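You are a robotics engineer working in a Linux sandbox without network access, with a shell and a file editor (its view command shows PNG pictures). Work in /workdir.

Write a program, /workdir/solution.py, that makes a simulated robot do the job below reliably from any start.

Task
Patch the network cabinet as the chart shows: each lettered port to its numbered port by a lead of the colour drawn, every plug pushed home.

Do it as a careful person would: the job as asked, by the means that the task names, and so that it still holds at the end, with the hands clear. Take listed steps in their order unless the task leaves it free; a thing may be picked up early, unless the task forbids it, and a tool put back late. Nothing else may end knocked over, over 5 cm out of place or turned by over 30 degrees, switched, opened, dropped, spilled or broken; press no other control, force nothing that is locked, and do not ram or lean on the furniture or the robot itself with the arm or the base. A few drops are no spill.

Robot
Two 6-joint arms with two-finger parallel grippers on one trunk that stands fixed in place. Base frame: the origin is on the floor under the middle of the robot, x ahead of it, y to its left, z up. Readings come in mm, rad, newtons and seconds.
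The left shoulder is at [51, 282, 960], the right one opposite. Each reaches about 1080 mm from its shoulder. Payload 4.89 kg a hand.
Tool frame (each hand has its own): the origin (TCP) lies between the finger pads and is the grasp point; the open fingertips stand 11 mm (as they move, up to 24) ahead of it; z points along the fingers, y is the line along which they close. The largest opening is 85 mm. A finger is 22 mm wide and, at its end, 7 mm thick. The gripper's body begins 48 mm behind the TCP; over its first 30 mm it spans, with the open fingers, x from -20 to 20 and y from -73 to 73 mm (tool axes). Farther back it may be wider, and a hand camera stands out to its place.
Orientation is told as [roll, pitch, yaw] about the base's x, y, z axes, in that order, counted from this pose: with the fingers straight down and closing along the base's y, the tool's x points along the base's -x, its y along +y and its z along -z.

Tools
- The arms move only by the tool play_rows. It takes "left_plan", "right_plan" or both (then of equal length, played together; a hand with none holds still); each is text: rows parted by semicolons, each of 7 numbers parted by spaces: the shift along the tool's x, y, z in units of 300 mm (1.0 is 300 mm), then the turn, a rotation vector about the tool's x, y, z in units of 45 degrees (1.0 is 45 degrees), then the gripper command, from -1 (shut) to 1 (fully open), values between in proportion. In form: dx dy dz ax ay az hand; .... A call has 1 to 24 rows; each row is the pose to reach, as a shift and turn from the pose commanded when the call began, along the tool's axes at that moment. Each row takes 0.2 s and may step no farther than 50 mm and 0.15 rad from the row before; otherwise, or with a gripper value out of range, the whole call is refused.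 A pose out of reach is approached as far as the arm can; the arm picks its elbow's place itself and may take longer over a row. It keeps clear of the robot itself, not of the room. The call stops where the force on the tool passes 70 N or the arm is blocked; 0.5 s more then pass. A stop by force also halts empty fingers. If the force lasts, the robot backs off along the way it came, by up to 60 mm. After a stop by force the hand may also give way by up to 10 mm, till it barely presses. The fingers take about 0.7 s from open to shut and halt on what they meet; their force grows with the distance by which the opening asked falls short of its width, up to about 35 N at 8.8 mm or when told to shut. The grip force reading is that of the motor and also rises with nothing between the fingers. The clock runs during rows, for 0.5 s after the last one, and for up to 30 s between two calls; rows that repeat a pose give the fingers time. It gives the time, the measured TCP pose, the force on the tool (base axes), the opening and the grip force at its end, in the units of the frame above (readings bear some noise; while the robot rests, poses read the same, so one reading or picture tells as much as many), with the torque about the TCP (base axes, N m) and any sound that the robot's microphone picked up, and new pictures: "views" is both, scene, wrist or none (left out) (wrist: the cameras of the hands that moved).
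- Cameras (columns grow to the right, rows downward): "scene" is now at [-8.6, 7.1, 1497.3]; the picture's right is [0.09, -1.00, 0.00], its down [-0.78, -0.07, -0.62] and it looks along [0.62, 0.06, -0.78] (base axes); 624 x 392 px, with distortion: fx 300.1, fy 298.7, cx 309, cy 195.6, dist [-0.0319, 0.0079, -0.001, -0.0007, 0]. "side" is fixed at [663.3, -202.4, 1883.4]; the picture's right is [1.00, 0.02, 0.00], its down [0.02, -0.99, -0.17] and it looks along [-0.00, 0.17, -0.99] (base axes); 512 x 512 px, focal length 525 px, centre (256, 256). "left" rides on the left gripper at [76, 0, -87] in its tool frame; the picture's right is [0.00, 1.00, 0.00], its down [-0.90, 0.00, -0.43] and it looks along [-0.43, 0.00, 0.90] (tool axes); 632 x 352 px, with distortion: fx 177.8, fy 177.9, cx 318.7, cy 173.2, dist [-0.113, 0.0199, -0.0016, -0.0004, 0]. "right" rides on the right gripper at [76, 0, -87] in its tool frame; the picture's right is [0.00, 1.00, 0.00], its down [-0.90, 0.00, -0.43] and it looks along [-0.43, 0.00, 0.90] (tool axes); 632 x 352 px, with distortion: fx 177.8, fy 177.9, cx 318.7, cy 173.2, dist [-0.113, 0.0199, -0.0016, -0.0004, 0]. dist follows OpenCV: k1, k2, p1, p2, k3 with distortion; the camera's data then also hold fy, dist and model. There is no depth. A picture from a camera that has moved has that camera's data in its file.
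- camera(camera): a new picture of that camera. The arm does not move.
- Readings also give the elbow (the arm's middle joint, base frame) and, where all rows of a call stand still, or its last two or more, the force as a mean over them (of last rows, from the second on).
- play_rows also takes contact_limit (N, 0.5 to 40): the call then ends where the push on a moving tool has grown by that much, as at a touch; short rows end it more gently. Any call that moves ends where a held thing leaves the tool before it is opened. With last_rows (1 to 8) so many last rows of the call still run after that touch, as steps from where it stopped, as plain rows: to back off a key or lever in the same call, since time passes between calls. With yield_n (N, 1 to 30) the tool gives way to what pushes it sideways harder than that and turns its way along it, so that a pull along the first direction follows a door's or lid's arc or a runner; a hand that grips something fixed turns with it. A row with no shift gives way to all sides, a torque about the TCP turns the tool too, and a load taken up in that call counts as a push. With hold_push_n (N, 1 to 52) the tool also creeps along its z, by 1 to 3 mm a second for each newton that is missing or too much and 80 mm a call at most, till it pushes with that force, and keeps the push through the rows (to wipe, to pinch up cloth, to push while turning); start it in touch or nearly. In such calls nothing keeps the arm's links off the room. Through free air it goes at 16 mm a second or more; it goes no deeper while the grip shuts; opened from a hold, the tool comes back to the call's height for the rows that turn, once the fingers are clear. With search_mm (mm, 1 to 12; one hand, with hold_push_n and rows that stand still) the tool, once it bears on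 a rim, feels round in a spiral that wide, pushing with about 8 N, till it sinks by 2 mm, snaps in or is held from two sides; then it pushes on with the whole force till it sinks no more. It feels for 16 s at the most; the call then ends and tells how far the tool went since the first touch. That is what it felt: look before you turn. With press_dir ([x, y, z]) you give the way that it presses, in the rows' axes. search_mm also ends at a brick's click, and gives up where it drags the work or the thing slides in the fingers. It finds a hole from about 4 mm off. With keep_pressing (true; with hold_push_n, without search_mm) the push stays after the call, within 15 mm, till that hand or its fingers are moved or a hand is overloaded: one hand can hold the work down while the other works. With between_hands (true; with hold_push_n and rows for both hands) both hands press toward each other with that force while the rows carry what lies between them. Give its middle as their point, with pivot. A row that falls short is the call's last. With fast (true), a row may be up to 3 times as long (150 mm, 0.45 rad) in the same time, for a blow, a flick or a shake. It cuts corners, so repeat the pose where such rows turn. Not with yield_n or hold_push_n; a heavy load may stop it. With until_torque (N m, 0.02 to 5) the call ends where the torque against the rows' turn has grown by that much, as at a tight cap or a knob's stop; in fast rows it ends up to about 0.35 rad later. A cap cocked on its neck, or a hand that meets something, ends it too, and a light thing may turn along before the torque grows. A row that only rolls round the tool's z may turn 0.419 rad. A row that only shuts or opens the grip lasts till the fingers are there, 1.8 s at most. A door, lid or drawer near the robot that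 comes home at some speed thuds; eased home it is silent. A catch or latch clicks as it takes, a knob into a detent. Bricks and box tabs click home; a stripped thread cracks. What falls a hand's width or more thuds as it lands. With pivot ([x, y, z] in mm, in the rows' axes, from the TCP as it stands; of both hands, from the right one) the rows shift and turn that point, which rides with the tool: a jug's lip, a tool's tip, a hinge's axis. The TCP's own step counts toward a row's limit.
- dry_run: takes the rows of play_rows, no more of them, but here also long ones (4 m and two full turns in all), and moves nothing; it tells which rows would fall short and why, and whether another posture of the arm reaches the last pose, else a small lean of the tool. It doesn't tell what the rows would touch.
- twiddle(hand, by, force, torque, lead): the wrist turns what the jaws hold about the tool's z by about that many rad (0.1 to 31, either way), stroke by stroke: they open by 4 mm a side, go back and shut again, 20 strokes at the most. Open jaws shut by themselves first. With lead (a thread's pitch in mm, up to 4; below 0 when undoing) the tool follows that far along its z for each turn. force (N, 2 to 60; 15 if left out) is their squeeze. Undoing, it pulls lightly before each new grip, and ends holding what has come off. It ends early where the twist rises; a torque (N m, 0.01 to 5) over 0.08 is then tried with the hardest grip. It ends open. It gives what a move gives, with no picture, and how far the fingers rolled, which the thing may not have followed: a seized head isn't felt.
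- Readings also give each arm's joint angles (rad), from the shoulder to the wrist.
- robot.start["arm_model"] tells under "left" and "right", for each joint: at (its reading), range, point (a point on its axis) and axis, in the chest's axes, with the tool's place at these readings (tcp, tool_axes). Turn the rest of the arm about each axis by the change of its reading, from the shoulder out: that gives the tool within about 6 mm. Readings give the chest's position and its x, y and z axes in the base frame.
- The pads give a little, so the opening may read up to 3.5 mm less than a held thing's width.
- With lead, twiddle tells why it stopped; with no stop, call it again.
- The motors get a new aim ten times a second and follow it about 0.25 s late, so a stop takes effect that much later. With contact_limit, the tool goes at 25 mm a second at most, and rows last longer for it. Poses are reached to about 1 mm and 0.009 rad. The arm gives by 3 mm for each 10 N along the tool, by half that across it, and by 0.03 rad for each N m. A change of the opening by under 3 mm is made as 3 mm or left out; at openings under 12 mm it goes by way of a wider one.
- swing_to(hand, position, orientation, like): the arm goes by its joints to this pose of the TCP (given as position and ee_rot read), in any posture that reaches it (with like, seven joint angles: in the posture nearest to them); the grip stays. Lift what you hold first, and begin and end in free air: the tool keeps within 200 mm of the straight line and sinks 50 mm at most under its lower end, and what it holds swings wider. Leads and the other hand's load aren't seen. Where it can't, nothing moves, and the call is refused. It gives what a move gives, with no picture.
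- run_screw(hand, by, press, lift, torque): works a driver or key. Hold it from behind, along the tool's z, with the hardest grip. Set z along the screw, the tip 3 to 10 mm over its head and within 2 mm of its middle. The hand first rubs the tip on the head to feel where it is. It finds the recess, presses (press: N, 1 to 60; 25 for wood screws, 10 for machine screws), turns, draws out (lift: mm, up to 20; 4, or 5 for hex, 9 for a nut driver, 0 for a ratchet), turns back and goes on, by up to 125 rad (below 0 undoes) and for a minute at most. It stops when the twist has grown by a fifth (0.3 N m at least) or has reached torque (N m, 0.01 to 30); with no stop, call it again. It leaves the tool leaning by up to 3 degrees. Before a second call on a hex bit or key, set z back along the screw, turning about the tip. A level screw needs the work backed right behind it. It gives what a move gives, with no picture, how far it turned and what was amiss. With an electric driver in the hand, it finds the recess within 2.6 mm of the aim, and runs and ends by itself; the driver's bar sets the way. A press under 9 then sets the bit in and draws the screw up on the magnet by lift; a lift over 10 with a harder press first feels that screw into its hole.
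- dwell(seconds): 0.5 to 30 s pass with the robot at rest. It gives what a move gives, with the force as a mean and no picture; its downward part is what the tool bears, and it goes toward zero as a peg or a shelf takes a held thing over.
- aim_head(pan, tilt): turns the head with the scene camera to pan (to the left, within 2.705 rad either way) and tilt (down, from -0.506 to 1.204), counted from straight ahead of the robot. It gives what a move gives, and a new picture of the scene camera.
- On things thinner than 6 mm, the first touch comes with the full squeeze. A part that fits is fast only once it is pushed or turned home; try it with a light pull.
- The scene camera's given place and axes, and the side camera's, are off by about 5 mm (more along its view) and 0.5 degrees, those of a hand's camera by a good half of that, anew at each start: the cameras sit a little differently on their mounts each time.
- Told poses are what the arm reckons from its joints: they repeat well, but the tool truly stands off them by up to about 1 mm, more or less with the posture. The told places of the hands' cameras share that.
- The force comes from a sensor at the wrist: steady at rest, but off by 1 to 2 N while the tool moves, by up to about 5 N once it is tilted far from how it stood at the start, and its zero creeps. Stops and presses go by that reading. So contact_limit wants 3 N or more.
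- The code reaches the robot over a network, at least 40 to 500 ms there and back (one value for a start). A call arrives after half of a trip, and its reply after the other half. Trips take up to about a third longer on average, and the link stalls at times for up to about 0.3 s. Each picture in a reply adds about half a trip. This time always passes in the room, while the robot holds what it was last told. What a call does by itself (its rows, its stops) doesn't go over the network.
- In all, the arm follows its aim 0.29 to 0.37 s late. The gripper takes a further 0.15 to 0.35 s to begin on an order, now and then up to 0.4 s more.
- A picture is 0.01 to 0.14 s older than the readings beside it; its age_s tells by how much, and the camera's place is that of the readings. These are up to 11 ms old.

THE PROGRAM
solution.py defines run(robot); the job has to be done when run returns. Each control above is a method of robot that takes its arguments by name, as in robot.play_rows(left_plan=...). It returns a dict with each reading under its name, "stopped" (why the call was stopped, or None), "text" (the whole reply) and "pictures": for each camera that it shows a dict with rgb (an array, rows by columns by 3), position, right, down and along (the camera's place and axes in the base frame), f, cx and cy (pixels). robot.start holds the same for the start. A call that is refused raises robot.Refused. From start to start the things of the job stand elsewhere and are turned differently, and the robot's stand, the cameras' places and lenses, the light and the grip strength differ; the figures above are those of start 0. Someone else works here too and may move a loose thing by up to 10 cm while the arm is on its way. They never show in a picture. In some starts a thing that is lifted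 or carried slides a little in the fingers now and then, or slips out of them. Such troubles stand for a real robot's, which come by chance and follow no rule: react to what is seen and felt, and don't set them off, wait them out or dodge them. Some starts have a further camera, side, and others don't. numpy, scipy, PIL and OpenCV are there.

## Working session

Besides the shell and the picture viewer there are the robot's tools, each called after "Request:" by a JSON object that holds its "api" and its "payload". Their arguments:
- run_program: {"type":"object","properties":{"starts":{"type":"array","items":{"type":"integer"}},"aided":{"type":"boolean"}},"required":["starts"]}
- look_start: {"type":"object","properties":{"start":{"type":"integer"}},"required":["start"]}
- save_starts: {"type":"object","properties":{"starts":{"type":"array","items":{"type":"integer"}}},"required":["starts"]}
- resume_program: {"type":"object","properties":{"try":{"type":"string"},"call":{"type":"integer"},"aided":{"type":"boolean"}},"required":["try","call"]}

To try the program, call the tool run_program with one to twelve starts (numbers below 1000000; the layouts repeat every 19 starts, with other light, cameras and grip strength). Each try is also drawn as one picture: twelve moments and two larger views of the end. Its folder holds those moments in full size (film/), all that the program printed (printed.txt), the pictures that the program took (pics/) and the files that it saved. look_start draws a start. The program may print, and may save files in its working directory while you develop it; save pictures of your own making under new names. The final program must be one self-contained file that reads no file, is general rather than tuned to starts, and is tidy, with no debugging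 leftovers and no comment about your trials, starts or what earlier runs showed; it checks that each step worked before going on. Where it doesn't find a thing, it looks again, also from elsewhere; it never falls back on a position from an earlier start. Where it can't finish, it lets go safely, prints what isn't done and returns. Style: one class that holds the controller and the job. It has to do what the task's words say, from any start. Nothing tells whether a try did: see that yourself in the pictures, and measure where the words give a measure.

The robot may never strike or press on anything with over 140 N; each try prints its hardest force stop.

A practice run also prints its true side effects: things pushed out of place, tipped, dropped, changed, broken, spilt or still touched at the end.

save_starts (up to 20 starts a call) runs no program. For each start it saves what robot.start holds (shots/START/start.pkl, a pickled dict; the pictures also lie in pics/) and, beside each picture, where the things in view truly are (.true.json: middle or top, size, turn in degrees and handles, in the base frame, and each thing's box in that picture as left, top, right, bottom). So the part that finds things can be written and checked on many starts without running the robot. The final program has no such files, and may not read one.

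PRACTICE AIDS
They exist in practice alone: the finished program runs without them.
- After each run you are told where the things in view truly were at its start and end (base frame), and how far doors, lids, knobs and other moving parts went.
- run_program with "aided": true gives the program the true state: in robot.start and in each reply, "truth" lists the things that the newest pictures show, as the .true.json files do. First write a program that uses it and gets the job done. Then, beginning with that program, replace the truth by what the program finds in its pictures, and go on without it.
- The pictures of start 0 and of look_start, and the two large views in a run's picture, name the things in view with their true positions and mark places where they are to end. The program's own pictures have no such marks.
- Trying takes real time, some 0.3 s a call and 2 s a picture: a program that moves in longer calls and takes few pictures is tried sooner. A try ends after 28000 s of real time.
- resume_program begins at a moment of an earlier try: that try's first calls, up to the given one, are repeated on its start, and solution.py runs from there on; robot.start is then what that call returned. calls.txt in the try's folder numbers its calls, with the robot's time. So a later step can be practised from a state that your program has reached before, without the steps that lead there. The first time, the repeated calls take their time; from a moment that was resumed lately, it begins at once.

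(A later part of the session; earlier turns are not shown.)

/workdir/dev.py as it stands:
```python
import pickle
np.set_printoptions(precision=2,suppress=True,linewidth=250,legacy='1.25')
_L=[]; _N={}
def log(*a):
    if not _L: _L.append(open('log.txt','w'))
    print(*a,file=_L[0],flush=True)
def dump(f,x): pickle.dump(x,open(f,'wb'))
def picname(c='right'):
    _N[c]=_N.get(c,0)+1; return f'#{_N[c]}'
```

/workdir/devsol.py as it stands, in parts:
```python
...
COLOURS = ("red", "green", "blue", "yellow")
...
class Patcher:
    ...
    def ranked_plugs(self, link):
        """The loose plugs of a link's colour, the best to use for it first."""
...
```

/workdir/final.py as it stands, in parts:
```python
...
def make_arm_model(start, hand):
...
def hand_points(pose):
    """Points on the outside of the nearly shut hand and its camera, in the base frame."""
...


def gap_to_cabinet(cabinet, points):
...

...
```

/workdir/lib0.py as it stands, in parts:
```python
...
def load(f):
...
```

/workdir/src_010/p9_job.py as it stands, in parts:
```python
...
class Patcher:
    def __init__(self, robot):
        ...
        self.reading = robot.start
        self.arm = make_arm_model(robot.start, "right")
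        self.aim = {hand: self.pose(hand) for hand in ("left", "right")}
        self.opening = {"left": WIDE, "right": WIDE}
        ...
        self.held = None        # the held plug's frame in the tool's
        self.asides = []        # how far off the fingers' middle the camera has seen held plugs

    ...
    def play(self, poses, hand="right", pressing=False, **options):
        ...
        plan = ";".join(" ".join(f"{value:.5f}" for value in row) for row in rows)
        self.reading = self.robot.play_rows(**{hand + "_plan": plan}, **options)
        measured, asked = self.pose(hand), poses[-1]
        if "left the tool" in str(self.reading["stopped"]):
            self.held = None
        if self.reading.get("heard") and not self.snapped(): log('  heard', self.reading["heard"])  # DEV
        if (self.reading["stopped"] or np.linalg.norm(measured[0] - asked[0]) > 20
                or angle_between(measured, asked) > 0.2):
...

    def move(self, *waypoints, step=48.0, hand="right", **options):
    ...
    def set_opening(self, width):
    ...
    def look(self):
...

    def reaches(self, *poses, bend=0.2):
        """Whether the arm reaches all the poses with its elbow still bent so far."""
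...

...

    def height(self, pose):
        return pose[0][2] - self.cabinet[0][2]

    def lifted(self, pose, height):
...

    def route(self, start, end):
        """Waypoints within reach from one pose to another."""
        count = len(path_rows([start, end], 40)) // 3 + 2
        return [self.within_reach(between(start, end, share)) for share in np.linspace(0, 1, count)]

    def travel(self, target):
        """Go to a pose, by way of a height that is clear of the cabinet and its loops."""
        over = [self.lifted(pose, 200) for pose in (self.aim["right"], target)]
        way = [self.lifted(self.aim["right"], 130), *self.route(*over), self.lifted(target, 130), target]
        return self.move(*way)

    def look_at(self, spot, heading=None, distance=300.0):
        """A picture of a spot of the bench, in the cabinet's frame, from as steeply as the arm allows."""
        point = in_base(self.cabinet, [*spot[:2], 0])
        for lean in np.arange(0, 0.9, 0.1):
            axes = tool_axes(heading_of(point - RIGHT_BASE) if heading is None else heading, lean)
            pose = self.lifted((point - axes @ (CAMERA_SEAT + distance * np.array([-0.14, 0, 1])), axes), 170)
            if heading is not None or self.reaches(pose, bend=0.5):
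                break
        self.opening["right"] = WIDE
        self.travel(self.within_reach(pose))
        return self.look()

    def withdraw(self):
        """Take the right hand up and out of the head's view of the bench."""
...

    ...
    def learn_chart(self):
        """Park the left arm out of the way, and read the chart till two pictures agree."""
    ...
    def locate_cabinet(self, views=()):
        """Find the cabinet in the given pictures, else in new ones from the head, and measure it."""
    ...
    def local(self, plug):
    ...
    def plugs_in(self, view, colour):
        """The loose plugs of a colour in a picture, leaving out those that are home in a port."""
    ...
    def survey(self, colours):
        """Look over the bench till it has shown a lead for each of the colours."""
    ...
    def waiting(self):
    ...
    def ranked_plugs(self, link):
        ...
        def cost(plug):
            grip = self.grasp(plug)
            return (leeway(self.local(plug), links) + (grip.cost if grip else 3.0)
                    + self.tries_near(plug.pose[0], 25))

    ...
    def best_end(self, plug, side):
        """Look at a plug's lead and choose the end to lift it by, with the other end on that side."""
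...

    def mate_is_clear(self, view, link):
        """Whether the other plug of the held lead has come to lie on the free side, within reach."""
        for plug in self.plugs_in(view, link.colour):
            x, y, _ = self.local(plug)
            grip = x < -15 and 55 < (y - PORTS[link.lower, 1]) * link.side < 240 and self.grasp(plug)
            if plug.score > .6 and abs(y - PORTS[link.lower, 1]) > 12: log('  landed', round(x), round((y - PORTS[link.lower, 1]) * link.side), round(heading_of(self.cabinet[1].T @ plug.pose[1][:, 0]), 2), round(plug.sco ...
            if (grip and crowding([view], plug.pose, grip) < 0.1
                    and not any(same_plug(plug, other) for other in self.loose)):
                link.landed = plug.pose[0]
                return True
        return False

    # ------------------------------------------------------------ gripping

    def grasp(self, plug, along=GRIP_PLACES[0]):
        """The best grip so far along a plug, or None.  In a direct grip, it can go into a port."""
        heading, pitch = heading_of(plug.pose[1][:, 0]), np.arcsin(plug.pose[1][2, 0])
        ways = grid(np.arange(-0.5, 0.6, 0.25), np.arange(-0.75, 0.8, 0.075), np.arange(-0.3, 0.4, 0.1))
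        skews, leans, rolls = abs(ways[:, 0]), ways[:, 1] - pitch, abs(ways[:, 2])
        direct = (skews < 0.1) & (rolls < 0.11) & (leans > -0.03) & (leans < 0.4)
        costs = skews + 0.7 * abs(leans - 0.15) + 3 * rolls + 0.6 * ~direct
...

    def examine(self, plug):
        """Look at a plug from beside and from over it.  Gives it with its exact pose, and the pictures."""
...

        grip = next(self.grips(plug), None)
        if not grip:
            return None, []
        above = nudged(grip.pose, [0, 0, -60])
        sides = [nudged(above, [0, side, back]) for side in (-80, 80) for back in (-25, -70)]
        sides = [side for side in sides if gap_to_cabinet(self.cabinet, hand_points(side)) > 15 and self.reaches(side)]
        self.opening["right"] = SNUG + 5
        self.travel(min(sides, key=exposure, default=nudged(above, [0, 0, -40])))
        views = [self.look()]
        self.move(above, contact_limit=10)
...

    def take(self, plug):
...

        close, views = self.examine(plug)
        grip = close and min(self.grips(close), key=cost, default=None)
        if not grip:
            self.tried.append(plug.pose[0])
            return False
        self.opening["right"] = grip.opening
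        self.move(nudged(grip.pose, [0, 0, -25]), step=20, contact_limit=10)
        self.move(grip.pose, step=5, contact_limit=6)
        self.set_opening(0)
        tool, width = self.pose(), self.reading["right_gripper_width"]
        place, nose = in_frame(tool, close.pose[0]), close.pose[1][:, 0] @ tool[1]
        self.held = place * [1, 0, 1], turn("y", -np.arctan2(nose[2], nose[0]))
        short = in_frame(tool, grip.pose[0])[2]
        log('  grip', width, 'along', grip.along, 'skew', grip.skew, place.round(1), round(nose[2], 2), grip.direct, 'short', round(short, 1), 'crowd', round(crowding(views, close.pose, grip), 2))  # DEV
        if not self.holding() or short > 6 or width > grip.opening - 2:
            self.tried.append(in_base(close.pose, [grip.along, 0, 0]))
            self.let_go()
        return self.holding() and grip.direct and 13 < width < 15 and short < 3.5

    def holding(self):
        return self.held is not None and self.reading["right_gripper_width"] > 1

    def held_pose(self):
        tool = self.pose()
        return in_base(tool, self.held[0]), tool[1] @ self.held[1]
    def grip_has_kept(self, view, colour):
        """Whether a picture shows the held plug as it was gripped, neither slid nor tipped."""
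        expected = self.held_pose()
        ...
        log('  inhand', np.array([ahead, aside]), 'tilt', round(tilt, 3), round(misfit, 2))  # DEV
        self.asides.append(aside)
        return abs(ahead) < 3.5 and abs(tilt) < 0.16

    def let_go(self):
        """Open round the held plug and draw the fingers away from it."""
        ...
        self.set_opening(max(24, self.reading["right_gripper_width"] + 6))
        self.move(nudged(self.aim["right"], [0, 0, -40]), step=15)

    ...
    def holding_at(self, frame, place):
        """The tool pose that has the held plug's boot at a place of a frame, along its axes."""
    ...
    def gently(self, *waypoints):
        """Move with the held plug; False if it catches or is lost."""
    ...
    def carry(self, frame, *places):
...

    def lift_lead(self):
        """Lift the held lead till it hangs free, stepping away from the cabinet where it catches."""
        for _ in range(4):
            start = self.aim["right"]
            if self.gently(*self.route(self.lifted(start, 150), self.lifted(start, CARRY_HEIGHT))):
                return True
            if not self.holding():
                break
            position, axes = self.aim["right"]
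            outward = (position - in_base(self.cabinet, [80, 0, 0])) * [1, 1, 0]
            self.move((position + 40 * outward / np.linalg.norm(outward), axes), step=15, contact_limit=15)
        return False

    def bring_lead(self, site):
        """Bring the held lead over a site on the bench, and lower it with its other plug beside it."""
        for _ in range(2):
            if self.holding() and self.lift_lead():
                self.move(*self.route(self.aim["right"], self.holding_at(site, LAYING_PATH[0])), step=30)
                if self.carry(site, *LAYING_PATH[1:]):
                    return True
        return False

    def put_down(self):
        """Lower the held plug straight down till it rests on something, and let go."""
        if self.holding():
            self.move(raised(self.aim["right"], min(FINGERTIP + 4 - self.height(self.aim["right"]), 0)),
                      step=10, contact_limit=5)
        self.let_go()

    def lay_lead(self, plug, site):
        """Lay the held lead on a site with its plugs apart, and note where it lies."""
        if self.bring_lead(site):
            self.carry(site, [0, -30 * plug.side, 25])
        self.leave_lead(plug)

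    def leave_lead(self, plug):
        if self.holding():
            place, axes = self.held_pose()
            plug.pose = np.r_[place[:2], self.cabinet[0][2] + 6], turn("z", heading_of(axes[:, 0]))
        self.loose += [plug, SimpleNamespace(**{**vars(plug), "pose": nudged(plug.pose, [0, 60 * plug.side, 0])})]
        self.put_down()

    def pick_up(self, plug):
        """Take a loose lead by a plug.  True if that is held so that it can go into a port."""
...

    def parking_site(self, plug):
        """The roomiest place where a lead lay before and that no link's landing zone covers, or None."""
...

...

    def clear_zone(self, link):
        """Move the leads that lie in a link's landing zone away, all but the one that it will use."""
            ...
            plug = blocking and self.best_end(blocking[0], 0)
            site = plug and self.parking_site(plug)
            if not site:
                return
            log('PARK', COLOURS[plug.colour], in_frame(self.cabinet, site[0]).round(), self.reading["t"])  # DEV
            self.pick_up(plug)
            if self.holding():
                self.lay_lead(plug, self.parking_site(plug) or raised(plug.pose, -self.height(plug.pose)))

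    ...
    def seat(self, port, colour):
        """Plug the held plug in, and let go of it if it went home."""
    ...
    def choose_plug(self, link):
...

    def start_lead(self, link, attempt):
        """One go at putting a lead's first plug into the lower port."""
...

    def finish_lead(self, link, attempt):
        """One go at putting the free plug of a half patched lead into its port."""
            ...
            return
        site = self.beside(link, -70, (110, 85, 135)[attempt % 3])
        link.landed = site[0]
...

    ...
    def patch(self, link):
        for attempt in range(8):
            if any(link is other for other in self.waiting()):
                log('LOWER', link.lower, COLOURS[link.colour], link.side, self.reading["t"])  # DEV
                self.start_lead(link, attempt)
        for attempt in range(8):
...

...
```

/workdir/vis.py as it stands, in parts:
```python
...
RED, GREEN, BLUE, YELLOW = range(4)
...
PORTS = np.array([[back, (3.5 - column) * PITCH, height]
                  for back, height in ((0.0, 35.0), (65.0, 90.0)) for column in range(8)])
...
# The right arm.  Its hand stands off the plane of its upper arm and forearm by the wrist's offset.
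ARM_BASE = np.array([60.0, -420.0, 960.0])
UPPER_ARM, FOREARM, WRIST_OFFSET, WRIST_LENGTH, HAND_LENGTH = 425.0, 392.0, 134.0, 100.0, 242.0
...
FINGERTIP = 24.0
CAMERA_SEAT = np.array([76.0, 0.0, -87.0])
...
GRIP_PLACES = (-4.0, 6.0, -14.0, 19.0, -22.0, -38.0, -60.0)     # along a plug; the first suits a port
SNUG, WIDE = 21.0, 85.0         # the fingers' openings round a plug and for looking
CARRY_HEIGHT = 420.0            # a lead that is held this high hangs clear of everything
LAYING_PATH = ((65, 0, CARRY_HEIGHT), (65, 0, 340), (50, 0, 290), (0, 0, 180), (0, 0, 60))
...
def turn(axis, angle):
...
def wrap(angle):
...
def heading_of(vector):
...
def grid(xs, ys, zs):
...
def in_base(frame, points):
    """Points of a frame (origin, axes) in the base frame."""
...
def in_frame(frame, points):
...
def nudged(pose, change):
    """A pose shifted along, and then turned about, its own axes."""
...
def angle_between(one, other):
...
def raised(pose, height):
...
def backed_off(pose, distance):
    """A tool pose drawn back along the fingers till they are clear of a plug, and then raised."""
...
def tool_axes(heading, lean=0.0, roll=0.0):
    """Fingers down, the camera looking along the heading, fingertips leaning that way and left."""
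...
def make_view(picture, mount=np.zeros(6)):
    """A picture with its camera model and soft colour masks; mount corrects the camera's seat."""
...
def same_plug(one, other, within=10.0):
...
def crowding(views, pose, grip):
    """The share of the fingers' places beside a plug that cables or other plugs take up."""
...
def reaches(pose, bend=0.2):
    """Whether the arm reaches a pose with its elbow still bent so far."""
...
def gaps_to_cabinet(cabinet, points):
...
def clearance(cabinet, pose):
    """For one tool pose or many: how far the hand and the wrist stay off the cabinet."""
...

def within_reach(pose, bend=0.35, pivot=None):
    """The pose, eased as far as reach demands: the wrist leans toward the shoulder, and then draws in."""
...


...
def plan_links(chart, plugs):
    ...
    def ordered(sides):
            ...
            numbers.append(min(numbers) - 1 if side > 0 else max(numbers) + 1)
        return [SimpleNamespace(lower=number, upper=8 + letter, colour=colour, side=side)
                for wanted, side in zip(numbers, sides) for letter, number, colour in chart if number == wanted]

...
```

```bash
cd /workdir && python3 - <<'E'
p=open('src/p9_job.py').read()
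def sub(a,b,n=1):
    global p
    assert p.count(a)>=1,a
    assert n==0 or p.count(a)==n,(a,p.count(a))
    p=p.replace(a,b)
def cut(a,b,new=''):
    global p
    i=p.index(a); j=p.index(b,i); p=p[:i]+new+p[j:]
sub('''        self.arm = make_arm_model(robot.start, "right")\n''','')
sub('''        self.asides = []        # how far''','''        self.on_side = False    # whether the held plug lay on its side
        self.snags = self.tips = 0
        self.asides = []        # how far''')
sub('''        self.reading = self.robot.play_rows(**{hand + "_plan": plan}, **options)
''','''        try:
            self.reading = self.robot.play_rows(**{hand + "_plan": plan}, **options)
        except self.robot.Refused as refusal:
            print("A move was refused:", refusal)
            return False
''')
cut('    def reaches(self','    def height(self')
cut('    def route(self','    def travel(self')
sub('self.route(','route(',0); sub('self.within_reach(','within_reach(',0); sub('RIGHT_BASE','ARM_BASE',0)
cut('    def look_at(self','    def withdraw(self','''    def look_at(self, spot, heading=None, distance=300.0):
        """A steep picture of a spot of the bench, in the cabinet's frame, from the side that the cabinet isn't on."""
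        point = in_base(self.cabinet, [*spot[:2], 0])
        if heading is None:
            outward = heading_of(point - ARM_BASE)
            heading = outward + np.clip(wrap(heading_of(in_base(self.cabinet, [110, 0, 0]) - point) - outward), -2.6, 2.4)
        axes = tool_axes(heading)
        pose = point - axes @ (CAMERA_SEAT + distance * np.array([-0.14, 0, 1])), axes
        self.opening["right"] = WIDE
        self.travel(within_reach(self.lifted(within_reach(pose, 0.45, point), 170)))
        return self.look()

''')
sub('grip = self.grasp(plug)\n            return (leeway(self.local(plug), links) + (grip.cost if grip else 3.0)','grip = next(self.grips(plug), None)\n            return (leeway(self.local(plug), links) + (grip.cost if grip else 5.0)')
cut('    def mate_is_clear(self','    def examine(self','''    def mate_is_clear(self, view, link):
        """Whether the other plug of the held lead has come to lie on the free side, easy to grip."""
        for plug in self.plugs_in(view, link.colour):
            x, y, _ = self.local(plug)
            beside = (y - PORTS[link.lower, 1]) * link.side
            grip = x < -15 and 60 < beside < 240 and plan_grip(self.cabinet, plug.pose)
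            if plug.score > .6 and abs(y - PORTS[link.lower, 1]) > 12: log('  landed', round(x), round(beside), round(heading_of(self.cabinet[1].T @ plug.pose[1][:, 0]), 2), round(plug.score, 2), grip and round(crowding([view], plug.pose, grip), 2))  # DEV
            usual = beside > 85 and plug.pose[1][:, 0] @ self.cabinet[1][:, 0] > 0.5
            if (grip and (usual or link.landings > 2) and crowding([view], plug.pose, grip) < 0.18
                    and not any(same_plug(plug, other) for other in self.loose)):
                link.landed = plug.pose[0]
                return True
        return False

    # ------------------------------------------------------------ gripping

    def grips(self, plug):
        return filter(None, (plan_grip(self.cabinet, plug.pose, along) for along in GRIP_PLACES))

''')
sub('''        above = nudged(grip.pose, [0, 0, -60])
        sides = [nudged(above, [0, side, back]) for side in (-80, 80) for back in (-25, -70)]
        sides = [side for side in sides if gap_to_cabinet(self.cabinet, hand_points(side)) > 15 and self.reaches(side)]
        self.opening["right"] = SNUG + 5
        self.travel(min(sides, key=exposure, default=nudged(above, [0, 0, -40])))
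''','''        above = backed_off(grip.pose, 60)
        sides = [raised(nudged(above, [0, side, 0]), rise) for side in (-80, 80) for rise in (25, 70)]
        sides = [side for side in sides if clearance(self.cabinet, side) > 15 and reaches(side)]
        self.opening["right"] = SNUG + 5
        self.travel(min(sides, key=exposure, default=raised(above, 40)))
''')
cut('        close, views = self.examine(plug)','    def holding(self)','''        close, views = self.examine(plug)
        grip = close and min(self.grips(close), key=cost, default=None)
        if not grip:
            self.tried += [plug.pose[0]] * 3
            return False
        self.opening["right"] = grip.opening
        if self.move(backed_off(grip.pose, 60), backed_off(grip.pose, 25), step=20, contact_limit=10):
            self.move(backed_off(grip.pose, 15), grip.pose, step=5, contact_limit=6)
        middle = in_base(close.pose, [grip.along, 0, 0])
        short = in_frame(self.pose(), grip.pose[0])[2]
        if short < 6:
            self.set_opening(0)
        tool, width = self.pose(), self.reading["right_gripper_width"]
        nose = close.pose[1][:, 0] @ tool[1]
        axes = turn("y", np.clip(np.arctan2(nose[2], -nose[0]), -0.1, 0.45) - np.pi)
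        self.held = in_frame(tool, middle) * [1, 0, 1] - grip.along * axes[:, 0], axes
        self.on_side = abs(grip.along) < 15 and 11 < width < 12.7
        log('  grip', width, 'along', grip.along, 'skew', grip.skew, self.held[0].round(1), round(nose[2], 2), grip.direct, 'short', round(short, 1), 'crowd', round(crowding(views, close.pose, grip), 2))  # DEV
        if not 1 < width < 17:
            self.tried.append(middle)
            self.let_go()
        return self.holding() and grip.direct and 13 < width < 15 and short < 3.5

''')
sub('''        self.asides.append(aside)
        return abs(ahead) < 3.5 and abs(tilt) < 0.16
''','''        if misfit < 0.55 or not self.asides:
            self.asides.append(aside)
        return misfit > 0.45 or abs(ahead) < 3.5 and abs(tilt) < 0.17
''')
sub('"""Whether a picture shows the held plug as it was gripped, neither slid nor tipped."""','"""False if a picture clearly shows that the held plug has slid or tipped in the fingers."""')
sub('self.move(nudged(self.aim["right"], [0, 0, -40]), step=15)','self.move(backed_off(self.aim["right"], 40), step=15)')
cut('    def lift_lead(self','    def leave_lead(self','''    def lift_lead(self):
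        """Lift the held lead till it hangs free.  If it catches on a loop, draw it aside and let go."""
        start = self.aim["right"]
        if self.gently(*route(self.lifted(start, 150), self.lifted(start, CARRY_HEIGHT))):
            return True
        self.snags += 1
        x, y, _ = in_frame(self.cabinet, start[0])
        beside = y - PORTS[list(self.filled), 1]
        if self.holding() and x < 30 and any(abs(beside) < 240) and self.snags % 4:
            log('  snag')  # DEV
            position, axes = raised(start, 45 - self.height(start))
            self.move((position, axes), step=25, contact_limit=20)
            self.gently(within_reach((position + 70 * np.sign(beside.mean()) * self.cabinet[1][:, 1], axes)))
            self.put_down()
        return False

    def bring_lead(self, site):
        """Bring the held lead over a site on the bench, and lower it with its other plug beside it."""
        if not (self.holding() and self.lift_lead()):
            return False
        self.move(*route(self.aim["right"], self.holding_at(site, LAYING_PATH[0])), step=30)
        return self.carry(site, *LAYING_PATH[1:])

    def tip_over(self):
        """Roll the hand so far that a plug that is held on its side falls flat, and let go."""
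        upright, place = self.aim["right"], in_frame(self.cabinet, self.held_pose()[0])
        origin = in_base(self.cabinet, [*place[:2], 38])
        poses = [self.holding_at((origin, self.cabinet[1] @ turn("zy", [heading, -1.1])), [0, 0, 0])
                 for heading in (-np.pi / 2, np.pi / 2)]
        poses = sorted((pose for pose in poses if reaches(pose) and clearance(self.cabinet, pose) > 10),
                       key=lambda pose: angle_between(pose, upright))
        log('  tip', len(poses), self.tips)  # DEV
        if poses:
            self.move(self.lifted(upright, 60), poses[self.tips % len(poses)], contact_limit=12)
            self.tips += 1
            self.let_go()
            self.move(self.lifted(self.aim["right"], 150), self.lifted(upright, 200))

    def put_down(self):
        """Lower the held plug straight down till it rests on something, and let go."""
        if self.holding() and self.on_side:
            self.tip_over()
        if self.holding():
            self.move(raised(self.aim["right"], min(FINGERTIP + 4 - self.height(self.aim["right"]), 0)),
                      step=10, contact_limit=5)
        self.let_go()

    def lay_lead(self, plug, site):
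        """Lay the held lead on a site with its plugs apart, and note where it lies."""
        log('  stage', plug.side, in_frame(self.cabinet, site[0])[:2].round())  # DEV
        if self.bring_lead(site) or self.bring_lead(site):
            for other in self.plugs_in(self.look(), plug.colour)[::-1]:
                x, y, _ = in_frame(site, other.pose[0])
                if abs(x) < 80 and 15 < abs(y) < 100 and other.score > 0.6:
                    plug.side = np.sign(y)
                    log('  mate', round(x), round(y))  # DEV
            self.carry(site, [0, -25 * plug.side, 25])
        self.leave_lead(plug)

''')
cut('    def parking_site(self','    def clear_zone(self','''    def room_at(self, site, plug, links):
        """How far a plug's lead would lie from the other leads on a site; 0 if the site won't do."""
        lead = in_base(site, grid(np.linspace(-150, 25, 8), [-25 * plug.side, 40 * plug.side], [0]))
        ends = [nudged(site, [0, beside * plug.side, 6]) for beside in (-25, 40)]
        bench = np.vstack([in_base(first, grid([-70, 25], [-12, 12], [0])) for first in self.sites]
                          + [in_base(self.cabinet, grid([-120], [-150, 150], [0]))])
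        bench = cv2.convexHull(bench[:, :2].astype(np.float32))
        if (any(in_zone(end, link, 10) for end in in_frame(self.cabinet, lead[-4:]) for link in links)
                or any(cv2.pointPolygonTest(bench, tuple(point[:2]), False) < 0 for point in lead[-8:])
                or gaps_to_cabinet(self.cabinet, lead).min() < 20
                or not all(grip and grip.direct for grip in (plan_grip(self.cabinet, end) for end in ends))):
            return 0.0
        taken = [(in_base(other.pose, grid(np.linspace(-160, 25, 12), [0], [0])), 0)
                 for other in self.loose if other is not plug and other is not plug.mate]
        taken += [(in_base(self.cabinet, grid([-120, -80, -40], [PORTS[port, 1]], [0])), 70) for port in self.filled]
        gaps = [np.linalg.norm(lead[:, None] - points, axis=2).min() - sway for points, sway in taken]
        return np.clip(min(gaps, default=np.inf), 1.0, 60.0)

    def free_site(self, plug, links=()):
        """The roomiest site for a plug's lead outside the links' landing zones, and the room on it."""
        sites = [raised(site, -self.height(site)) for site in self.sites]
        sites += [nudged(self.cabinet, [-65, along, 0]) for along in range(-240, 241, 40)]
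        rooms = [self.room_at(site, plug, links) for site in sites]
        return max(zip(sites, rooms), key=lambda pair: pair[1] * (1 - np.linalg.norm(pair[0][0] - ARM_BASE) / 4000))

''')
sub('''            site = plug and self.parking_site(plug)
            if not site:
                return
''','''            site, room = self.free_site(plug, self.waiting()) if plug else (None, 0)
            if room < 15:
                return
''')
sub('self.lay_lead(plug, self.parking_site(plug) or raised(plug.pose, -self.height(plug.pose)))','self.lay_lead(plug, site)')
cut('    def start_lead(self','    def finish_lead(self','''    def start_lead(self, link):
        """One go at putting a lead's first plug into the lower port."""
        self.clear_zone(link)
        plug = self.choose_plug(link)
        ready = plug and self.pick_up(plug)
        if not self.holding():
            return
        site = self.beside(link, -55, (75, 90, 75, 110)[link.landings % 4])
        link.landed = in_base(site, [0, 35 * link.side, 0])
        if ready and plug.side == link.side and self.bring_lead(site):
            if self.carry(site, [5, 0, PORTS[link.lower, 2]]) and self.carry(self.cabinet, PORTS[link.lower] - [47, 0, 0]):
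                link.landings += 1
                view = self.look()
                kept, clear = self.grip_has_kept(view, link.colour), self.mate_is_clear(view, link)
                if (kept or link.landings > 2) and (clear or link.landings > 4) and self.seat(link.lower, link.colour):
                    return
            self.carry(site, [0, 0, 60])
        self.lay_lead(plug, self.free_site(plug)[0])

''')
sub('(110, 85, 135)[attempt % 3]','(120, 145)[attempt % 2]')
sub('''        for attempt in range(8):
            if any(link''','''        for _ in range(12):
            if any(link''')
sub('self.start_lead(link, attempt)','self.start_lead(link)')
open('src/p9_job.py','w').write(p)
p=open('src/p7_plan.py').read()
sub('colour=colour, side=side)','colour=colour, side=side, landings=0)')
open('src/p7_plan.py','w').write(p)
E
grep -n "self.grasp\|self.reaches\|gap_to_cabinet\|hand_points\|RIGHT_BASE" src/*.py
cat > scen_far.py <<'E'

def run(robot):
    j = Patcher(robot)
    chart = j.learn_chart()
    j.locate_cabinet([make_view(robot.start["pictures"][n]) for n in ("scene", "right", "left")])
    robot.aim_head(pan=0.0, tilt=0.85)
    j.survey([c for _, _, c in chart]); j.sites = [p.pose for p in j.loose]
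    dump('loose.pkl', [(p.colour, p.pose, p.score) for p in j.loose])
    j.links = plan_links(chart, [(p.colour, j.local(p)) for p in j.loose]); log('plan', [(l.lower, l.side) for l in j.links])
    for k in range(4):
        far = [p for p in j.loose if p.colour == RED and j.local(p)[1] < 0]
        if not far: break
        log('LOWER', k, j.reading['t'])
        plug = j.best_end(min(far, key=lambda p: j.local(p)[0]), -1)
        if plug: j.pick_up(plug)
        if j.holding():
            j.lay_lead(plug, j.free_site(plug)[0]); j.best_end(plug, -1); break
    print(j.reading['t'])
E
cat > build.sh <<'E'
#!/bin/bash
# build.sh [final | scenario-file]
cd /workdir; cat src/p[0-8]*.py > vis.py; cat src/p*.py | grep -v '# DEV$' > final.py; cat src/p*.py dev.py > devsol.py
if [ "$1" = final ]; then cp final.py solution.py; else cat devsol.py $1 > solution.py; fi
E
./build.sh scen_far.py; python3 -m pyflakes solution.py 2>&1 | head; cat t10.py
```

```text
python3.13: No module named pyflakes
from devsol import *; from dl import *
import devsol,time
devsol.log=lambda *a:None
R=pickle.load(open('fit.pkl','rb')); ALL=pickle.load(open('plugs.pkl','rb'))
chart=[(0,2,2),(1,0,3),(2,1,2),(3,4,1),(4,3,0),(5,7,3),(6,5,1),(7,6,0)]
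for s in S:
    st=pickle.load(open(f'shots/{s%19}/start.pkl','rb')); j=Patcher(SimpleNamespace(start=st)); j.cabinet,j.mount=R[s]
    j.loose=[p for p in ALL[s] if j.local(p)[0]<320 and p.score>.5]; t=time.time()
    j.sites=[p.pose for p in j.loose]
    j.links=plan_links(chart,[(p.colour,j.local(p)) for p in j.loose]); out=f'{s} {len(j.loose)} {time.time()-t:.1f}s '
    for l in j.links:
        own=j.ranked_plugs(l)[:2]
        bl=[p for p in j.loose if in_zone(j.local(p),l) and all(p is not o for o in own)]
        out+=f" {l.lower}{'+' if l.side>0 else '-'}"
        if own:
            gs=[j.grasp(p) for p in own]
            if not all(g and g.direct for g in gs): out+='<'+','.join('None' if not g else f'{g.cost:.1f}' for g in gs)+'>'
        while bl:
            p=bl[0]; o=[q for q in j.loose if q.colour==p.colour and q is not p]; p.mate=min(o,key=lambda q:np.linalg.norm(q.pose[0]-p.pose[0])); p.side=np.sign(in_frame(p.pose,p.mate.pose[0])[1])
            site=j.parking_site(p); out+=f"[{COLOURS[p.colour][0]}{j.local(p)[:2].round().astype(int).tolist()}->{site and in_frame(j.cabinet,site[0])[:2].round().astype(int).tolist()}]"
            bl=[q for q in bl if q is not p and q is not p.mate]
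            if site: p.pose=nudged(site,[0,-30*p.side,6]); p.mate.pose=nudged(site,[0,35*p.side,6])
        j.loose=[p for p in j.loose if all(p is not o for o in own)]; j.filled[l.lower]=j.filled[l.upper]=l.colour
    print(out,f'{time.time()-t:.0f}s')
```

```bash
cd /workdir && cat > t10.py <<'E'
from devsol import *; from dl import *
import devsol,time,sys,os
devsol.log=lambda *a:None
R=pickle.load(open('fit.pkl','rb')); ALL=pickle.load(open('plugs.pkl','rb'))
chart=[(0,2,2),(1,0,3),(2,1,2),(3,4,1),(4,3,0),(5,7,3),(6,5,1),(7,6,0)]
def pair(j,p):
    o=[q for q in j.loose if q.colour==p.colour and q is not p]; p.mate=min(o,key=lambda q:np.linalg.norm(q.pose[0]-p.pose[0]),default=p); p.side=np.sign(in_frame(p.pose,p.mate.pose[0])[1]) or 1
for s in S:
    st=pickle.load(open(f'shots/{s%19}/start.pkl','rb')); j=Patcher(SimpleNamespace(start=st)); j.cabinet,j.mount=R[s]
    j.loose=[p for p in ALL[s] if j.local(p)[0]<320 and p.score>.5]; t=time.time()
    j.sites=[p.pose for p in j.loose]
    j.links=plan_links(chart,[(p.colour,j.local(p)) for p in j.loose]); out=f'{s} '
    f=lambda site:','.join(str(int(v)) for v in in_frame(j.cabinet,site[0])[:2])
    for l in j.links:
        own=j.ranked_plugs(l)[:2]
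        bl=[p for p in j.loose if in_zone(j.local(p),l) and all(p is not o for o in own)]
        out+=f" {l.lower}{'+' if l.side>0 else '-'}"
        while bl:
            p=bl[0]; pair(j,p)
            site,room=j.free_site(p,j.waiting()); out+=f"[{COLOURS[p.colour][0]}{f(p.pose)}->{f(site)}:{room:.0f}]"
            bl=[q for q in bl if q is not p and q is not p.mate]
            if room>15: p.pose=nudged(site,[0,-25*p.side,6]); p.mate.pose=nudged(site,[0,40*p.side,6])
        if own:
            pair(j,own[0]); site,room=j.free_site(own[0]); out+=f'({f(site)}:{room:.0f})'
        j.loose=[p for p in j.loose if all(p is not o for o in own)]; j.filled[l.lower]=j.filled[l.upper]=l.colour
    print(out,f'{time.time()-t:.0f}s')
E
python3 t10.py
```

```text
20  2+(-64,40:60) 1+(-43,235:19) 3-[y-99,-79->118,232:7](-43,235:34) 0+(-65,239:40) 4-(-43,235:34) 5-(118,232:60) 6-[y-23,-203->118,232:60](-65,239:40) 7-(118,232:60) 5s
21  1-(-65,40:60) 2-(-64,-79:28) 3-(6,-232:18) 4-(-64,-159:45) 5-(-64,-199:46) 0+(6,-232:60) 6-(-64,-239:33) 7-(-141,-294:60) 4s
22  1-(-65,119:60) 0+(-65,200:30) 2-(-65,-120:11) 3-(19,224:18) 4-(-3,288:37) 5-(-3,288:37) 6-[y-20,-215->-3,288:37](105,239:48) 7-(-3,288:60) 4s
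24  1-(-65,80:60) 2-(-65,-119:47) 3-(-65,-119:55) 4-(67,210:35) 5-(183,252:60) 0+(183,252:60) 6-(183,252:60) 7-(-13,-261:60) 3s
26  0-(-64,0:60) 1-(-64,-80:42) 2-(-65,-119:17) 3-(-64,-80:30) 4-(-72,-231:36) 5-(142,254:60) 6-(142,254:60) 7-(142,254:60) 4s
28  1-(-64,80:60) 2-(-64,-79:15) 3-(32,258:42) 0+(32,258:42) 4-(32,258:42) 5-(76,263:60) 6-(76,263:60) 7-(76,263:60) 3s
29  0-(-64,120:60) 1-(154,231:19) 2-(0,301:60) 3-(0,301:60) 4-(0,301:60) 5-(0,301:60) 6-[y-26,-220->0,301:60](154,231:60) 7-(0,301:60) 4s
30  1-(-65,119:60) 2-(-65,-119:33) 3-(-6,262:60) 4-(-6,262:60) 0+(-6,262:60) 5-(-6,262:60) 6-(-6,262:60) 7-(-6,262:60) 3s
31  2-(-65,0:50) 1+(-107,-108:17) 0+(-65,-120:42) 3-(-42,259:55) 4-(-74,-220:38) 5-(117,243:60) 6-(117,243:60) 7-(0,264:60) 4s
32  2+(-65,79:60) 1+(-65,240:25) 0+(-65,-80:30) 3-(74,207:44) 4-(74,207:39) 5-(166,204:60) 6-(166,204:60) 7-(166,204:60) 3s
33  1-(-65,80:60) 2-(70,225:19) 0+(-65,-120:33) 3-(-65,-120:47) 4-(-64,-160:35) 5-(162,233:60) 6-(162,233:60) 7-(162,233:60) 3s
34  4-(-65,-79:60) 5-(99,270:60) 6-(58,262:60) 7-(58,262:60) 3+[b-132,70->99,270:60](58,262:24) 2+(-103,210:60) 1+(58,262:60) 0+(58,262:60) 4s
```

Request:
{"api": "run_program", "payload": {"starts": [20,21,23,24,28,32,35,37]}}

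```text
start 20: the program ran to its end; ended at 115 s after 50 calls; force stops 0; side effects: none; picture: runs/011_start20/film.png
truly, at the start (base frame, mm): blue patch lead middle [394.0, -149.0, 745.0]; blue plug middle [493.0, -128.0, 748.0], turned -65.0 degrees; blue plug middle [474.0, -88.0, 748.0], turned -65.0 degrees; yellow patch lead middle [854.0, -40.0, 751.0]; yellow plug middle [766.0, -86.0, 748.0], turned 105.0 degrees; yellow plug middle [755.0, -44.0, 748.0], turned 105.0 degrees; blue patch lead middle [447.0, -73.0, 752.0]; blue plug middle [542.0, -47.0, 748.0], turned -64.0 degrees; blue plug middle [522.0, -8.0, 748.0], turned -64.0 degrees; green patch lead middle [942.0, -60.0, 745.0]; green plug middle [841.0, -60.0, 748.0], turned 77.0 degrees; green plug middle [850.0, -17.0, 748.0], turned 77.0 degrees; red patch lead middle [344.0, -1.0, 745.0]; red plug middle [441.0, -29.0, 748.0], turned -93.0 degrees; red plug middle [444.0, 15.0, 748.0], turned -93.0 degrees; yellow patch lead middle [970.0, 54.0, 745.0]
truly, at the end (base frame, mm): blue patch lead middle [394.0, -149.0, 745.0]; blue plug middle [493.0, -128.0, 748.0], turned -65.0 degrees; blue plug middle [474.0, -88.0, 748.0], turned -65.0 degrees; yellow patch lead middle [854.0, -40.0, 751.0]; yellow plug middle [766.0, -86.0, 748.0], turned 105.0 degrees; yellow plug middle [755.0, -44.0, 748.0], turned 105.0 degrees; blue patch lead middle [447.0, -73.0, 752.0]; blue plug middle [542.0, -47.0, 748.0], turned -64.0 degrees; blue plug middle [522.0, -8.0, 748.0], turned -64.0 degrees; green patch lead middle [942.0, -60.0, 745.0]; green plug middle [841.0, -60.0, 748.0], turned 77.0 degrees; green plug middle [850.0, -17.0, 748.0], turned 77.0 degrees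; red patch lead middle [344.0, -1.0, 745.0]; red plug middle [441.0, -29.0, 748.0], turned -93.0 degrees; red plug middle [444.0, 15.0, 748.0], turned -93.0 degrees; yellow patch lead middle [970.0, 54.0, 745.0]
114.6

start 21: the program ran to its end; ended at 117 s after 46 calls; force stops 0; side effects: none; picture: runs/011_start21/film.png
truly, at the start (base frame, mm): blue patch lead middle [451.0, -136.0, 745.0]; blue plug middle [546.0, -150.0, 748.0], turned -96.0 degrees; blue plug middle [551.0, -106.0, 748.0], turned -97.0 degrees; yellow patch lead middle [998.0, -187.0, 744.0]; yellow plug middle [906.0, -147.0, 748.0], turned 54.0 degrees; yellow plug middle [932.0, -112.0, 748.0], turned 54.0 degrees; blue patch lead middle [334.0, -121.0, 745.0]; blue plug middle [434.0, -104.0, 748.0], turned -68.0 degrees; blue plug middle [417.0, -63.0, 748.0], turned -68.0 degrees; green patch lead middle [887.0, -79.0, 745.0]; green plug middle [784.0, -99.0, 748.0], turned 71.0 degrees; green plug middle [799.0, -58.0, 748.0], turned 70.0 degrees; red patch lead middle [325.0, -2.0, 745.0]; red plug middle [425.0, -19.0, 748.0], turned -87.0 degrees; red plug middle [423.0, 25.0, 748.0], turned -87.0 degrees; yellow patch lead middle [955.0, 18.0, 745.0]
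truly, at the end (base frame, mm): blue patch lead middle [451.0, -136.0, 745.0]; blue plug middle [546.0, -150.0, 748.0], turned -96.0 degrees; blue plug middle [551.0, -106.0, 748.0], turned -97.0 degrees; yellow patch lead middle [998.0, -187.0, 744.0]; yellow plug middle [906.0, -147.0, 748.0], turned 54.0 degrees; yellow plug middle [932.0, -112.0, 748.0], turned 54.0 degrees; blue patch lead middle [334.0, -121.0, 745.0]; blue plug middle [434.0, -104.0, 748.0], turned -68.0 degrees; blue plug middle [417.0, -63.0, 748.0], turned -68.0 degrees; green patch lead middle [887.0, -79.0, 745.0]; green plug middle [784.0, -99.0, 748.0], turned 71.0 degrees; green plug middle [799.0, -58.0, 748.0], turned 70.0 degrees; red patch lead middle [325.0, -2.0, 745.0]; red plug middle [425.0, -19.0, 748.0], turned -87.0 degrees; red plug middle [423.0, 25.0, 748.0], turned -87.0 degrees; yellow patch lead middle [955.0, 18.0, 745.0]
117.1

start 23: the program ran to its end; ended at 164 s after 64 calls; force stops 0; side effects: none; picture: runs/011_start23/film.png
truly, at the start (base frame, mm): blue patch lead middle [341.0, -160.0, 745.0]; blue plug middle [442.0, -162.0, 748.0], turned -79.0 degrees; blue plug middle [434.0, -119.0, 748.0], turned -79.0 degrees; yellow patch lead middle [922.0, -77.0, 750.0]; yellow plug middle [843.0, -137.0, 748.0], turned 115.0 degrees; yellow plug middle [824.0, -97.0, 748.0], turned 115.0 degrees; blue patch lead middle [444.0, -130.0, 750.0]; blue plug middle [544.0, -130.0, 748.0], turned -78.0 degrees; blue plug middle [535.0, -87.0, 748.0], turned -78.0 degrees; green patch lead middle [1003.0, -68.0, 745.0]; green plug middle [904.0, -45.0, 748.0], turned 64.0 degrees; green plug middle [924.0, -5.0, 748.0], turned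 64.0 degrees; red patch lead middle [313.0, -15.0, 745.0]; red plug middle [414.0, -15.0, 748.0], turned -77.0 degrees; red plug middle [405.0, 28.0, 748.0], turned -77.0 degrees; yellow patch lead middle [947.0, 36.0, 745.0]
truly, at the end (base frame, mm): blue patch lead middle [341.0, -160.0, 745.0]; blue plug middle [442.0, -162.0, 748.0], turned -79.0 degrees; blue plug middle [434.0, -119.0, 748.0], turned -79.0 degrees; yellow patch lead middle [922.0, -77.0, 750.0]; yellow plug middle [843.0, -137.0, 748.0], turned 115.0 degrees; yellow plug middle [824.0, -97.0, 748.0], turned 115.0 degrees; blue patch lead middle [444.0, -130.0, 750.0]; blue plug middle [544.0, -130.0, 748.0], turned -78.0 degrees; blue plug middle [535.0, -87.0, 748.0], turned -78.0 degrees; green patch lead middle [1003.0, -68.0, 745.0]; green plug middle [904.0, -45.0, 748.0], turned 64.0 degrees; green plug middle [924.0, -5.0, 748.0], turned 64.0 degrees; red patch lead middle [313.0, -15.0, 745.0]; red plug middle [414.0, -15.0, 748.0], turned -77.0 degrees; red plug middle [405.0, 28.0, 748.0], turned -77.0 degrees; yellow patch lead middle [947.0, 36.0, 745.0]
163.6

start 24: the program ran to its end; ended at 100 s after 44 calls; force stops 0; side effects: none; picture: runs/011_start24/film.png
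truly, at the start (base frame, mm): blue patch lead middle [424.0, -8.0, 745.0]; blue plug middle [485.0, -89.0, 748.0], turned -130.0 degrees; blue plug middle [514.0, -55.0, 748.0], turned -130.0 degrees; yellow patch lead middle [843.0, -316.0, 745.0]; yellow plug middle [746.0, -287.0, 748.0], turned 61.0 degrees; yellow plug middle [768.0, -248.0, 748.0], turned 60.0 degrees; blue patch lead middle [407.0, 165.0, 746.0]; blue plug middle [407.0, 67.0, 748.0], turned -162.0 degrees; blue plug middle [472.0, 78.0, 748.0], turned -153.0 degrees; green patch lead middle [920.0, -257.0, 745.0]; green plug middle [822.0, -231.0, 748.0], turned 62.0 degrees; green plug middle [843.0, -192.0, 748.0], turned 62.0 degrees; red patch lead middle [442.0, 176.0, 746.0]; red plug middle [519.0, 102.0, 748.0], turned -125.0 degrees; red plug middle [530.0, 143.0, 748.0], turned -127.0 degrees; yellow patch lead middle [939.0, -193.0, 745.0]
truly, at the end (base frame, mm): blue patch lead middle [424.0, -8.0, 745.0]; blue plug middle [485.0, -89.0, 748.0], turned -130.0 degrees; blue plug middle [514.0, -55.0, 748.0], turned -130.0 degrees; yellow patch lead middle [843.0, -316.0, 745.0]; yellow plug middle [746.0, -287.0, 748.0], turned 61.0 degrees; yellow plug middle [768.0, -248.0, 748.0], turned 60.0 degrees; blue patch lead middle [407.0, 165.0, 746.0]; blue plug middle [407.0, 67.0, 748.0], turned -162.0 degrees; blue plug middle [472.0, 78.0, 748.0], turned -153.0 degrees; green patch lead middle [920.0, -257.0, 745.0]; green plug middle [822.0, -231.0, 748.0], turned 62.0 degrees; green plug middle [843.0, -192.0, 748.0], turned 62.0 degrees; red patch lead middle [442.0, 176.0, 746.0]; red plug middle [519.0, 102.0, 748.0], turned -125.0 degrees; red plug middle [530.0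, 143.0, 748.0], turned -127.0 degrees; yellow patch lead middle [939.0, -193.0, 745.0]
100.1

start 28: the program ran to its end; ended at 133 s after 51 calls; force stops 0; side effects: none; picture: runs/011_start28/film.png
truly, at the start (base frame, mm): blue patch lead middle [468.0, -98.0, 745.0]; blue plug middle [560.0, -80.0, 748.0], turned -78.0 degrees; blue plug middle [551.0, -37.0, 748.0], turned -78.0 degrees; yellow patch lead middle [953.0, 3.0, 746.0]; yellow plug middle [866.0, -61.0, 748.0], turned 116.0 degrees; yellow plug middle [861.0, -13.0, 748.0], turned 119.0 degrees; blue patch lead middle [385.0, -41.0, 745.0]; blue plug middle [485.0, -53.0, 748.0], turned -84.0 degrees; blue plug middle [481.0, -9.0, 748.0], turned -84.0 degrees; green patch lead middle [980.0, 70.0, 745.0]; green plug middle [895.0, 27.0, 748.0], turned 98.0 degrees; green plug middle [874.0, 64.0, 748.0], turned 105.0 degrees; red patch lead middle [308.0, 16.0, 745.0]; red plug middle [408.0, 30.0, 748.0], turned -69.0 degrees; red plug middle [392.0, 72.0, 748.0], turned -69.0 degrees; yellow patch lead middle [965.0, 131.0, 745.0]
truly, at the end (base frame, mm): blue patch lead middle [468.0, -98.0, 745.0]; blue plug middle [560.0, -80.0, 748.0], turned -78.0 degrees; blue plug middle [551.0, -37.0, 748.0], turned -78.0 degrees; yellow patch lead middle [953.0, 3.0, 746.0]; yellow plug middle [866.0, -61.0, 748.0], turned 116.0 degrees; yellow plug middle [861.0, -13.0, 748.0], turned 119.0 degrees; blue patch lead middle [385.0, -41.0, 745.0]; blue plug middle [485.0, -53.0, 748.0], turned -84.0 degrees; blue plug middle [481.0, -9.0, 748.0], turned -84.0 degrees; green patch lead middle [980.0, 70.0, 745.0]; green plug middle [895.0, 27.0, 748.0], turned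 98.0 degrees; green plug middle [874.0, 64.0, 748.0], turned 105.0 degrees; red patch lead middle [308.0, 16.0, 745.0]; red plug middle [408.0, 30.0, 748.0], turned -69.0 degrees; red plug middle [392.0, 72.0, 748.0], turned -69.0 degrees; yellow patch lead middle [965.0, 131.0, 745.0]
133.3

start 32: the program ran to its end; ended at 180 s after 67 calls; force stops 0; side effects: none; picture: runs/011_start32/film.png
truly, at the start (base frame, mm): blue patch lead middle [460.0, -164.0, 745.0]; blue plug middle [557.0, -132.0, 748.0], turned -59.0 degrees; blue plug middle [534.0, -94.0, 748.0], turned -59.0 degrees; yellow patch lead middle [866.0, -68.0, 746.0]; yellow plug middle [788.0, -112.0, 748.0], turned 126.0 degrees; yellow plug middle [762.0, -77.0, 748.0], turned 126.0 degrees; blue patch lead middle [359.0, -142.0, 745.0]; blue plug middle [459.0, -159.0, 748.0], turned -87.0 degrees; blue plug middle [457.0, -115.0, 748.0], turned -87.0 degrees; green patch lead middle [958.0, -67.0, 745.0]; green plug middle [858.0, -79.0, 748.0], turned 84.0 degrees; green plug middle [862.0, -35.0, 748.0], turned 84.0 degrees; red patch lead middle [347.0, -7.0, 745.0]; red plug middle [447.0, -22.0, 748.0], turned -86.0 degrees; red plug middle [444.0, 22.0, 748.0], turned -86.0 degrees; yellow patch lead middle [974.0, 64.0, 745.0]
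truly, at the end (base frame, mm): blue patch lead middle [460.0, -164.0, 745.0]; blue plug middle [557.0, -132.0, 748.0], turned -59.0 degrees; blue plug middle [534.0, -94.0, 748.0], turned -59.0 degrees; yellow patch lead middle [866.0, -68.0, 746.0]; yellow plug middle [788.0, -112.0, 748.0], turned 126.0 degrees; yellow plug middle [762.0, -77.0, 748.0], turned 126.0 degrees; blue patch lead middle [359.0, -142.0, 745.0]; blue plug middle [459.0, -159.0, 748.0], turned -87.0 degrees; blue plug middle [457.0, -115.0, 748.0], turned -87.0 degrees; green patch lead middle [958.0, -67.0, 745.0]; green plug middle [858.0, -79.0, 748.0], turned 84.0 degrees; green plug middle [862.0, -35.0, 748.0], turned 84.0 degrees; red patch lead middle [347.0, -7.0, 745.0]; red plug middle [447.0, -22.0, 748.0], turned -86.0 degrees; red plug middle [444.0, 22.0, 748.0], turned -86.0 degrees; yellow patch lead middle [974.0, 64.0, 745.0]
180.0

start 35: the program ran to its end; ended at 101 s after 41 calls; force stops 0; side effects: none; picture: runs/011_start35/film.png
truly, at the start (base frame, mm): blue patch lead middle [320.0, -117.0, 745.0]; blue plug middle [419.0, -142.0, 748.0], turned -91.0 degrees; blue plug middle [419.0, -98.0, 748.0], turned -91.0 degrees; yellow patch lead middle [996.0, -188.0, 745.0]; yellow plug middle [895.0, -188.0, 748.0], turned 78.0 degrees; yellow plug middle [905.0, -145.0, 748.0], turned 77.0 degrees; blue patch lead middle [440.0, -72.0, 745.0]; blue plug middle [543.0, -90.0, 748.0], turned -72.0 degrees; blue plug middle [530.0, -48.0, 748.0], turned -72.0 degrees; green patch lead middle [873.0, -119.0, 745.0]; green plug middle [768.0, -121.0, 748.0], turned 58.0 degrees; green plug middle [792.0, -83.0, 748.0], turned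 58.0 degrees; red patch lead middle [327.0, 80.0, 746.0]; red plug middle [404.0, 23.0, 748.0], turned -112.0 degrees; red plug middle [428.0, 54.0, 748.0], turned -111.0 degrees; yellow patch lead middle [976.0, -20.0, 745.0]
truly, at the end (base frame, mm): blue patch lead middle [320.0, -117.0, 745.0]; blue plug middle [419.0, -142.0, 748.0], turned -91.0 degrees; blue plug middle [419.0, -98.0, 748.0], turned -91.0 degrees; yellow patch lead middle [996.0, -188.0, 745.0]; yellow plug middle [895.0, -188.0, 748.0], turned 78.0 degrees; yellow plug middle [905.0, -145.0, 748.0], turned 77.0 degrees; blue patch lead middle [440.0, -72.0, 745.0]; blue plug middle [543.0, -90.0, 748.0], turned -72.0 degrees; blue plug middle [530.0, -48.0, 748.0], turned -72.0 degrees; green patch lead middle [873.0, -119.0, 745.0]; green plug middle [768.0, -121.0, 748.0], turned 58.0 degrees; green plug middle [792.0, -83.0, 748.0], turned 58.0 degrees; red patch lead middle [327.0, 80.0, 746.0]; red plug middle [404.0, 23.0, 748.0], turned -112.0 degrees; red plug middle [428.0, 54.0, 748.0], turned -111.0 degrees; yellow patch lead middle [976.0, -20.0, 745.0]
100.4

start 37: the program ran to its end; ended at 127 s after 52 calls; force stops 0; side effects: none; picture: runs/011_start37/film.png
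truly, at the start (base frame, mm): blue patch lead middle [425.0, -123.0, 745.0]; blue plug middle [507.0, -146.0, 748.0], turned -118.0 degrees; blue plug middle [528.0, -107.0, 748.0], turned -118.0 degrees; yellow patch lead middle [865.0, -70.0, 745.0]; yellow plug middle [768.0, -97.0, 748.0], turned 93.0 degrees; yellow plug middle [766.0, -53.0, 748.0], turned 93.0 degrees; blue patch lead middle [304.0, -76.0, 745.0]; blue plug middle [402.0, -103.0, 748.0], turned -93.0 degrees; blue plug middle [404.0, -59.0, 748.0], turned -93.0 degrees; green patch lead middle [950.0, -97.0, 746.0]; green plug middle [851.0, -119.0, 748.0], turned 90.0 degrees; green plug middle [852.0, -75.0, 748.0], turned 90.0 degrees; red patch lead middle [330.0, 1.0, 745.0]; red plug middle [429.0, -12.0, 748.0], turned -85.0 degrees; red plug middle [426.0, 31.0, 748.0], turned -85.0 degrees; yellow patch lead middle [950.0, -14.0, 745.0]
truly, at the end (base frame, mm): blue patch lead middle [425.0, -123.0, 745.0]; blue plug middle [507.0, -146.0, 748.0], turned -118.0 degrees; blue plug middle [528.0, -107.0, 748.0], turned -118.0 degrees; yellow patch lead middle [865.0, -70.0, 745.0]; yellow plug middle [768.0, -97.0, 748.0], turned 93.0 degrees; yellow plug middle [766.0, -53.0, 748.0], turned 93.0 degrees; blue patch lead middle [304.0, -76.0, 745.0]; blue plug middle [402.0, -103.0, 748.0], turned -93.0 degrees; blue plug middle [404.0, -59.0, 748.0], turned -93.0 degrees; green patch lead middle [950.0, -97.0, 746.0]; green plug middle [851.0, -119.0, 748.0], turned 90.0 degrees; green plug middle [852.0, -75.0, 748.0], turned 90.0 degrees; red patch lead middle [330.0, 1.0, 745.0]; red plug middle [429.0, -12.0, 748.0], turned -85.0 degrees; red plug middle [426.0, 31.0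, 748.0], turned -85.0 degrees; yellow patch lead middle [950.0, -14.0, 745.0]
127.0
```

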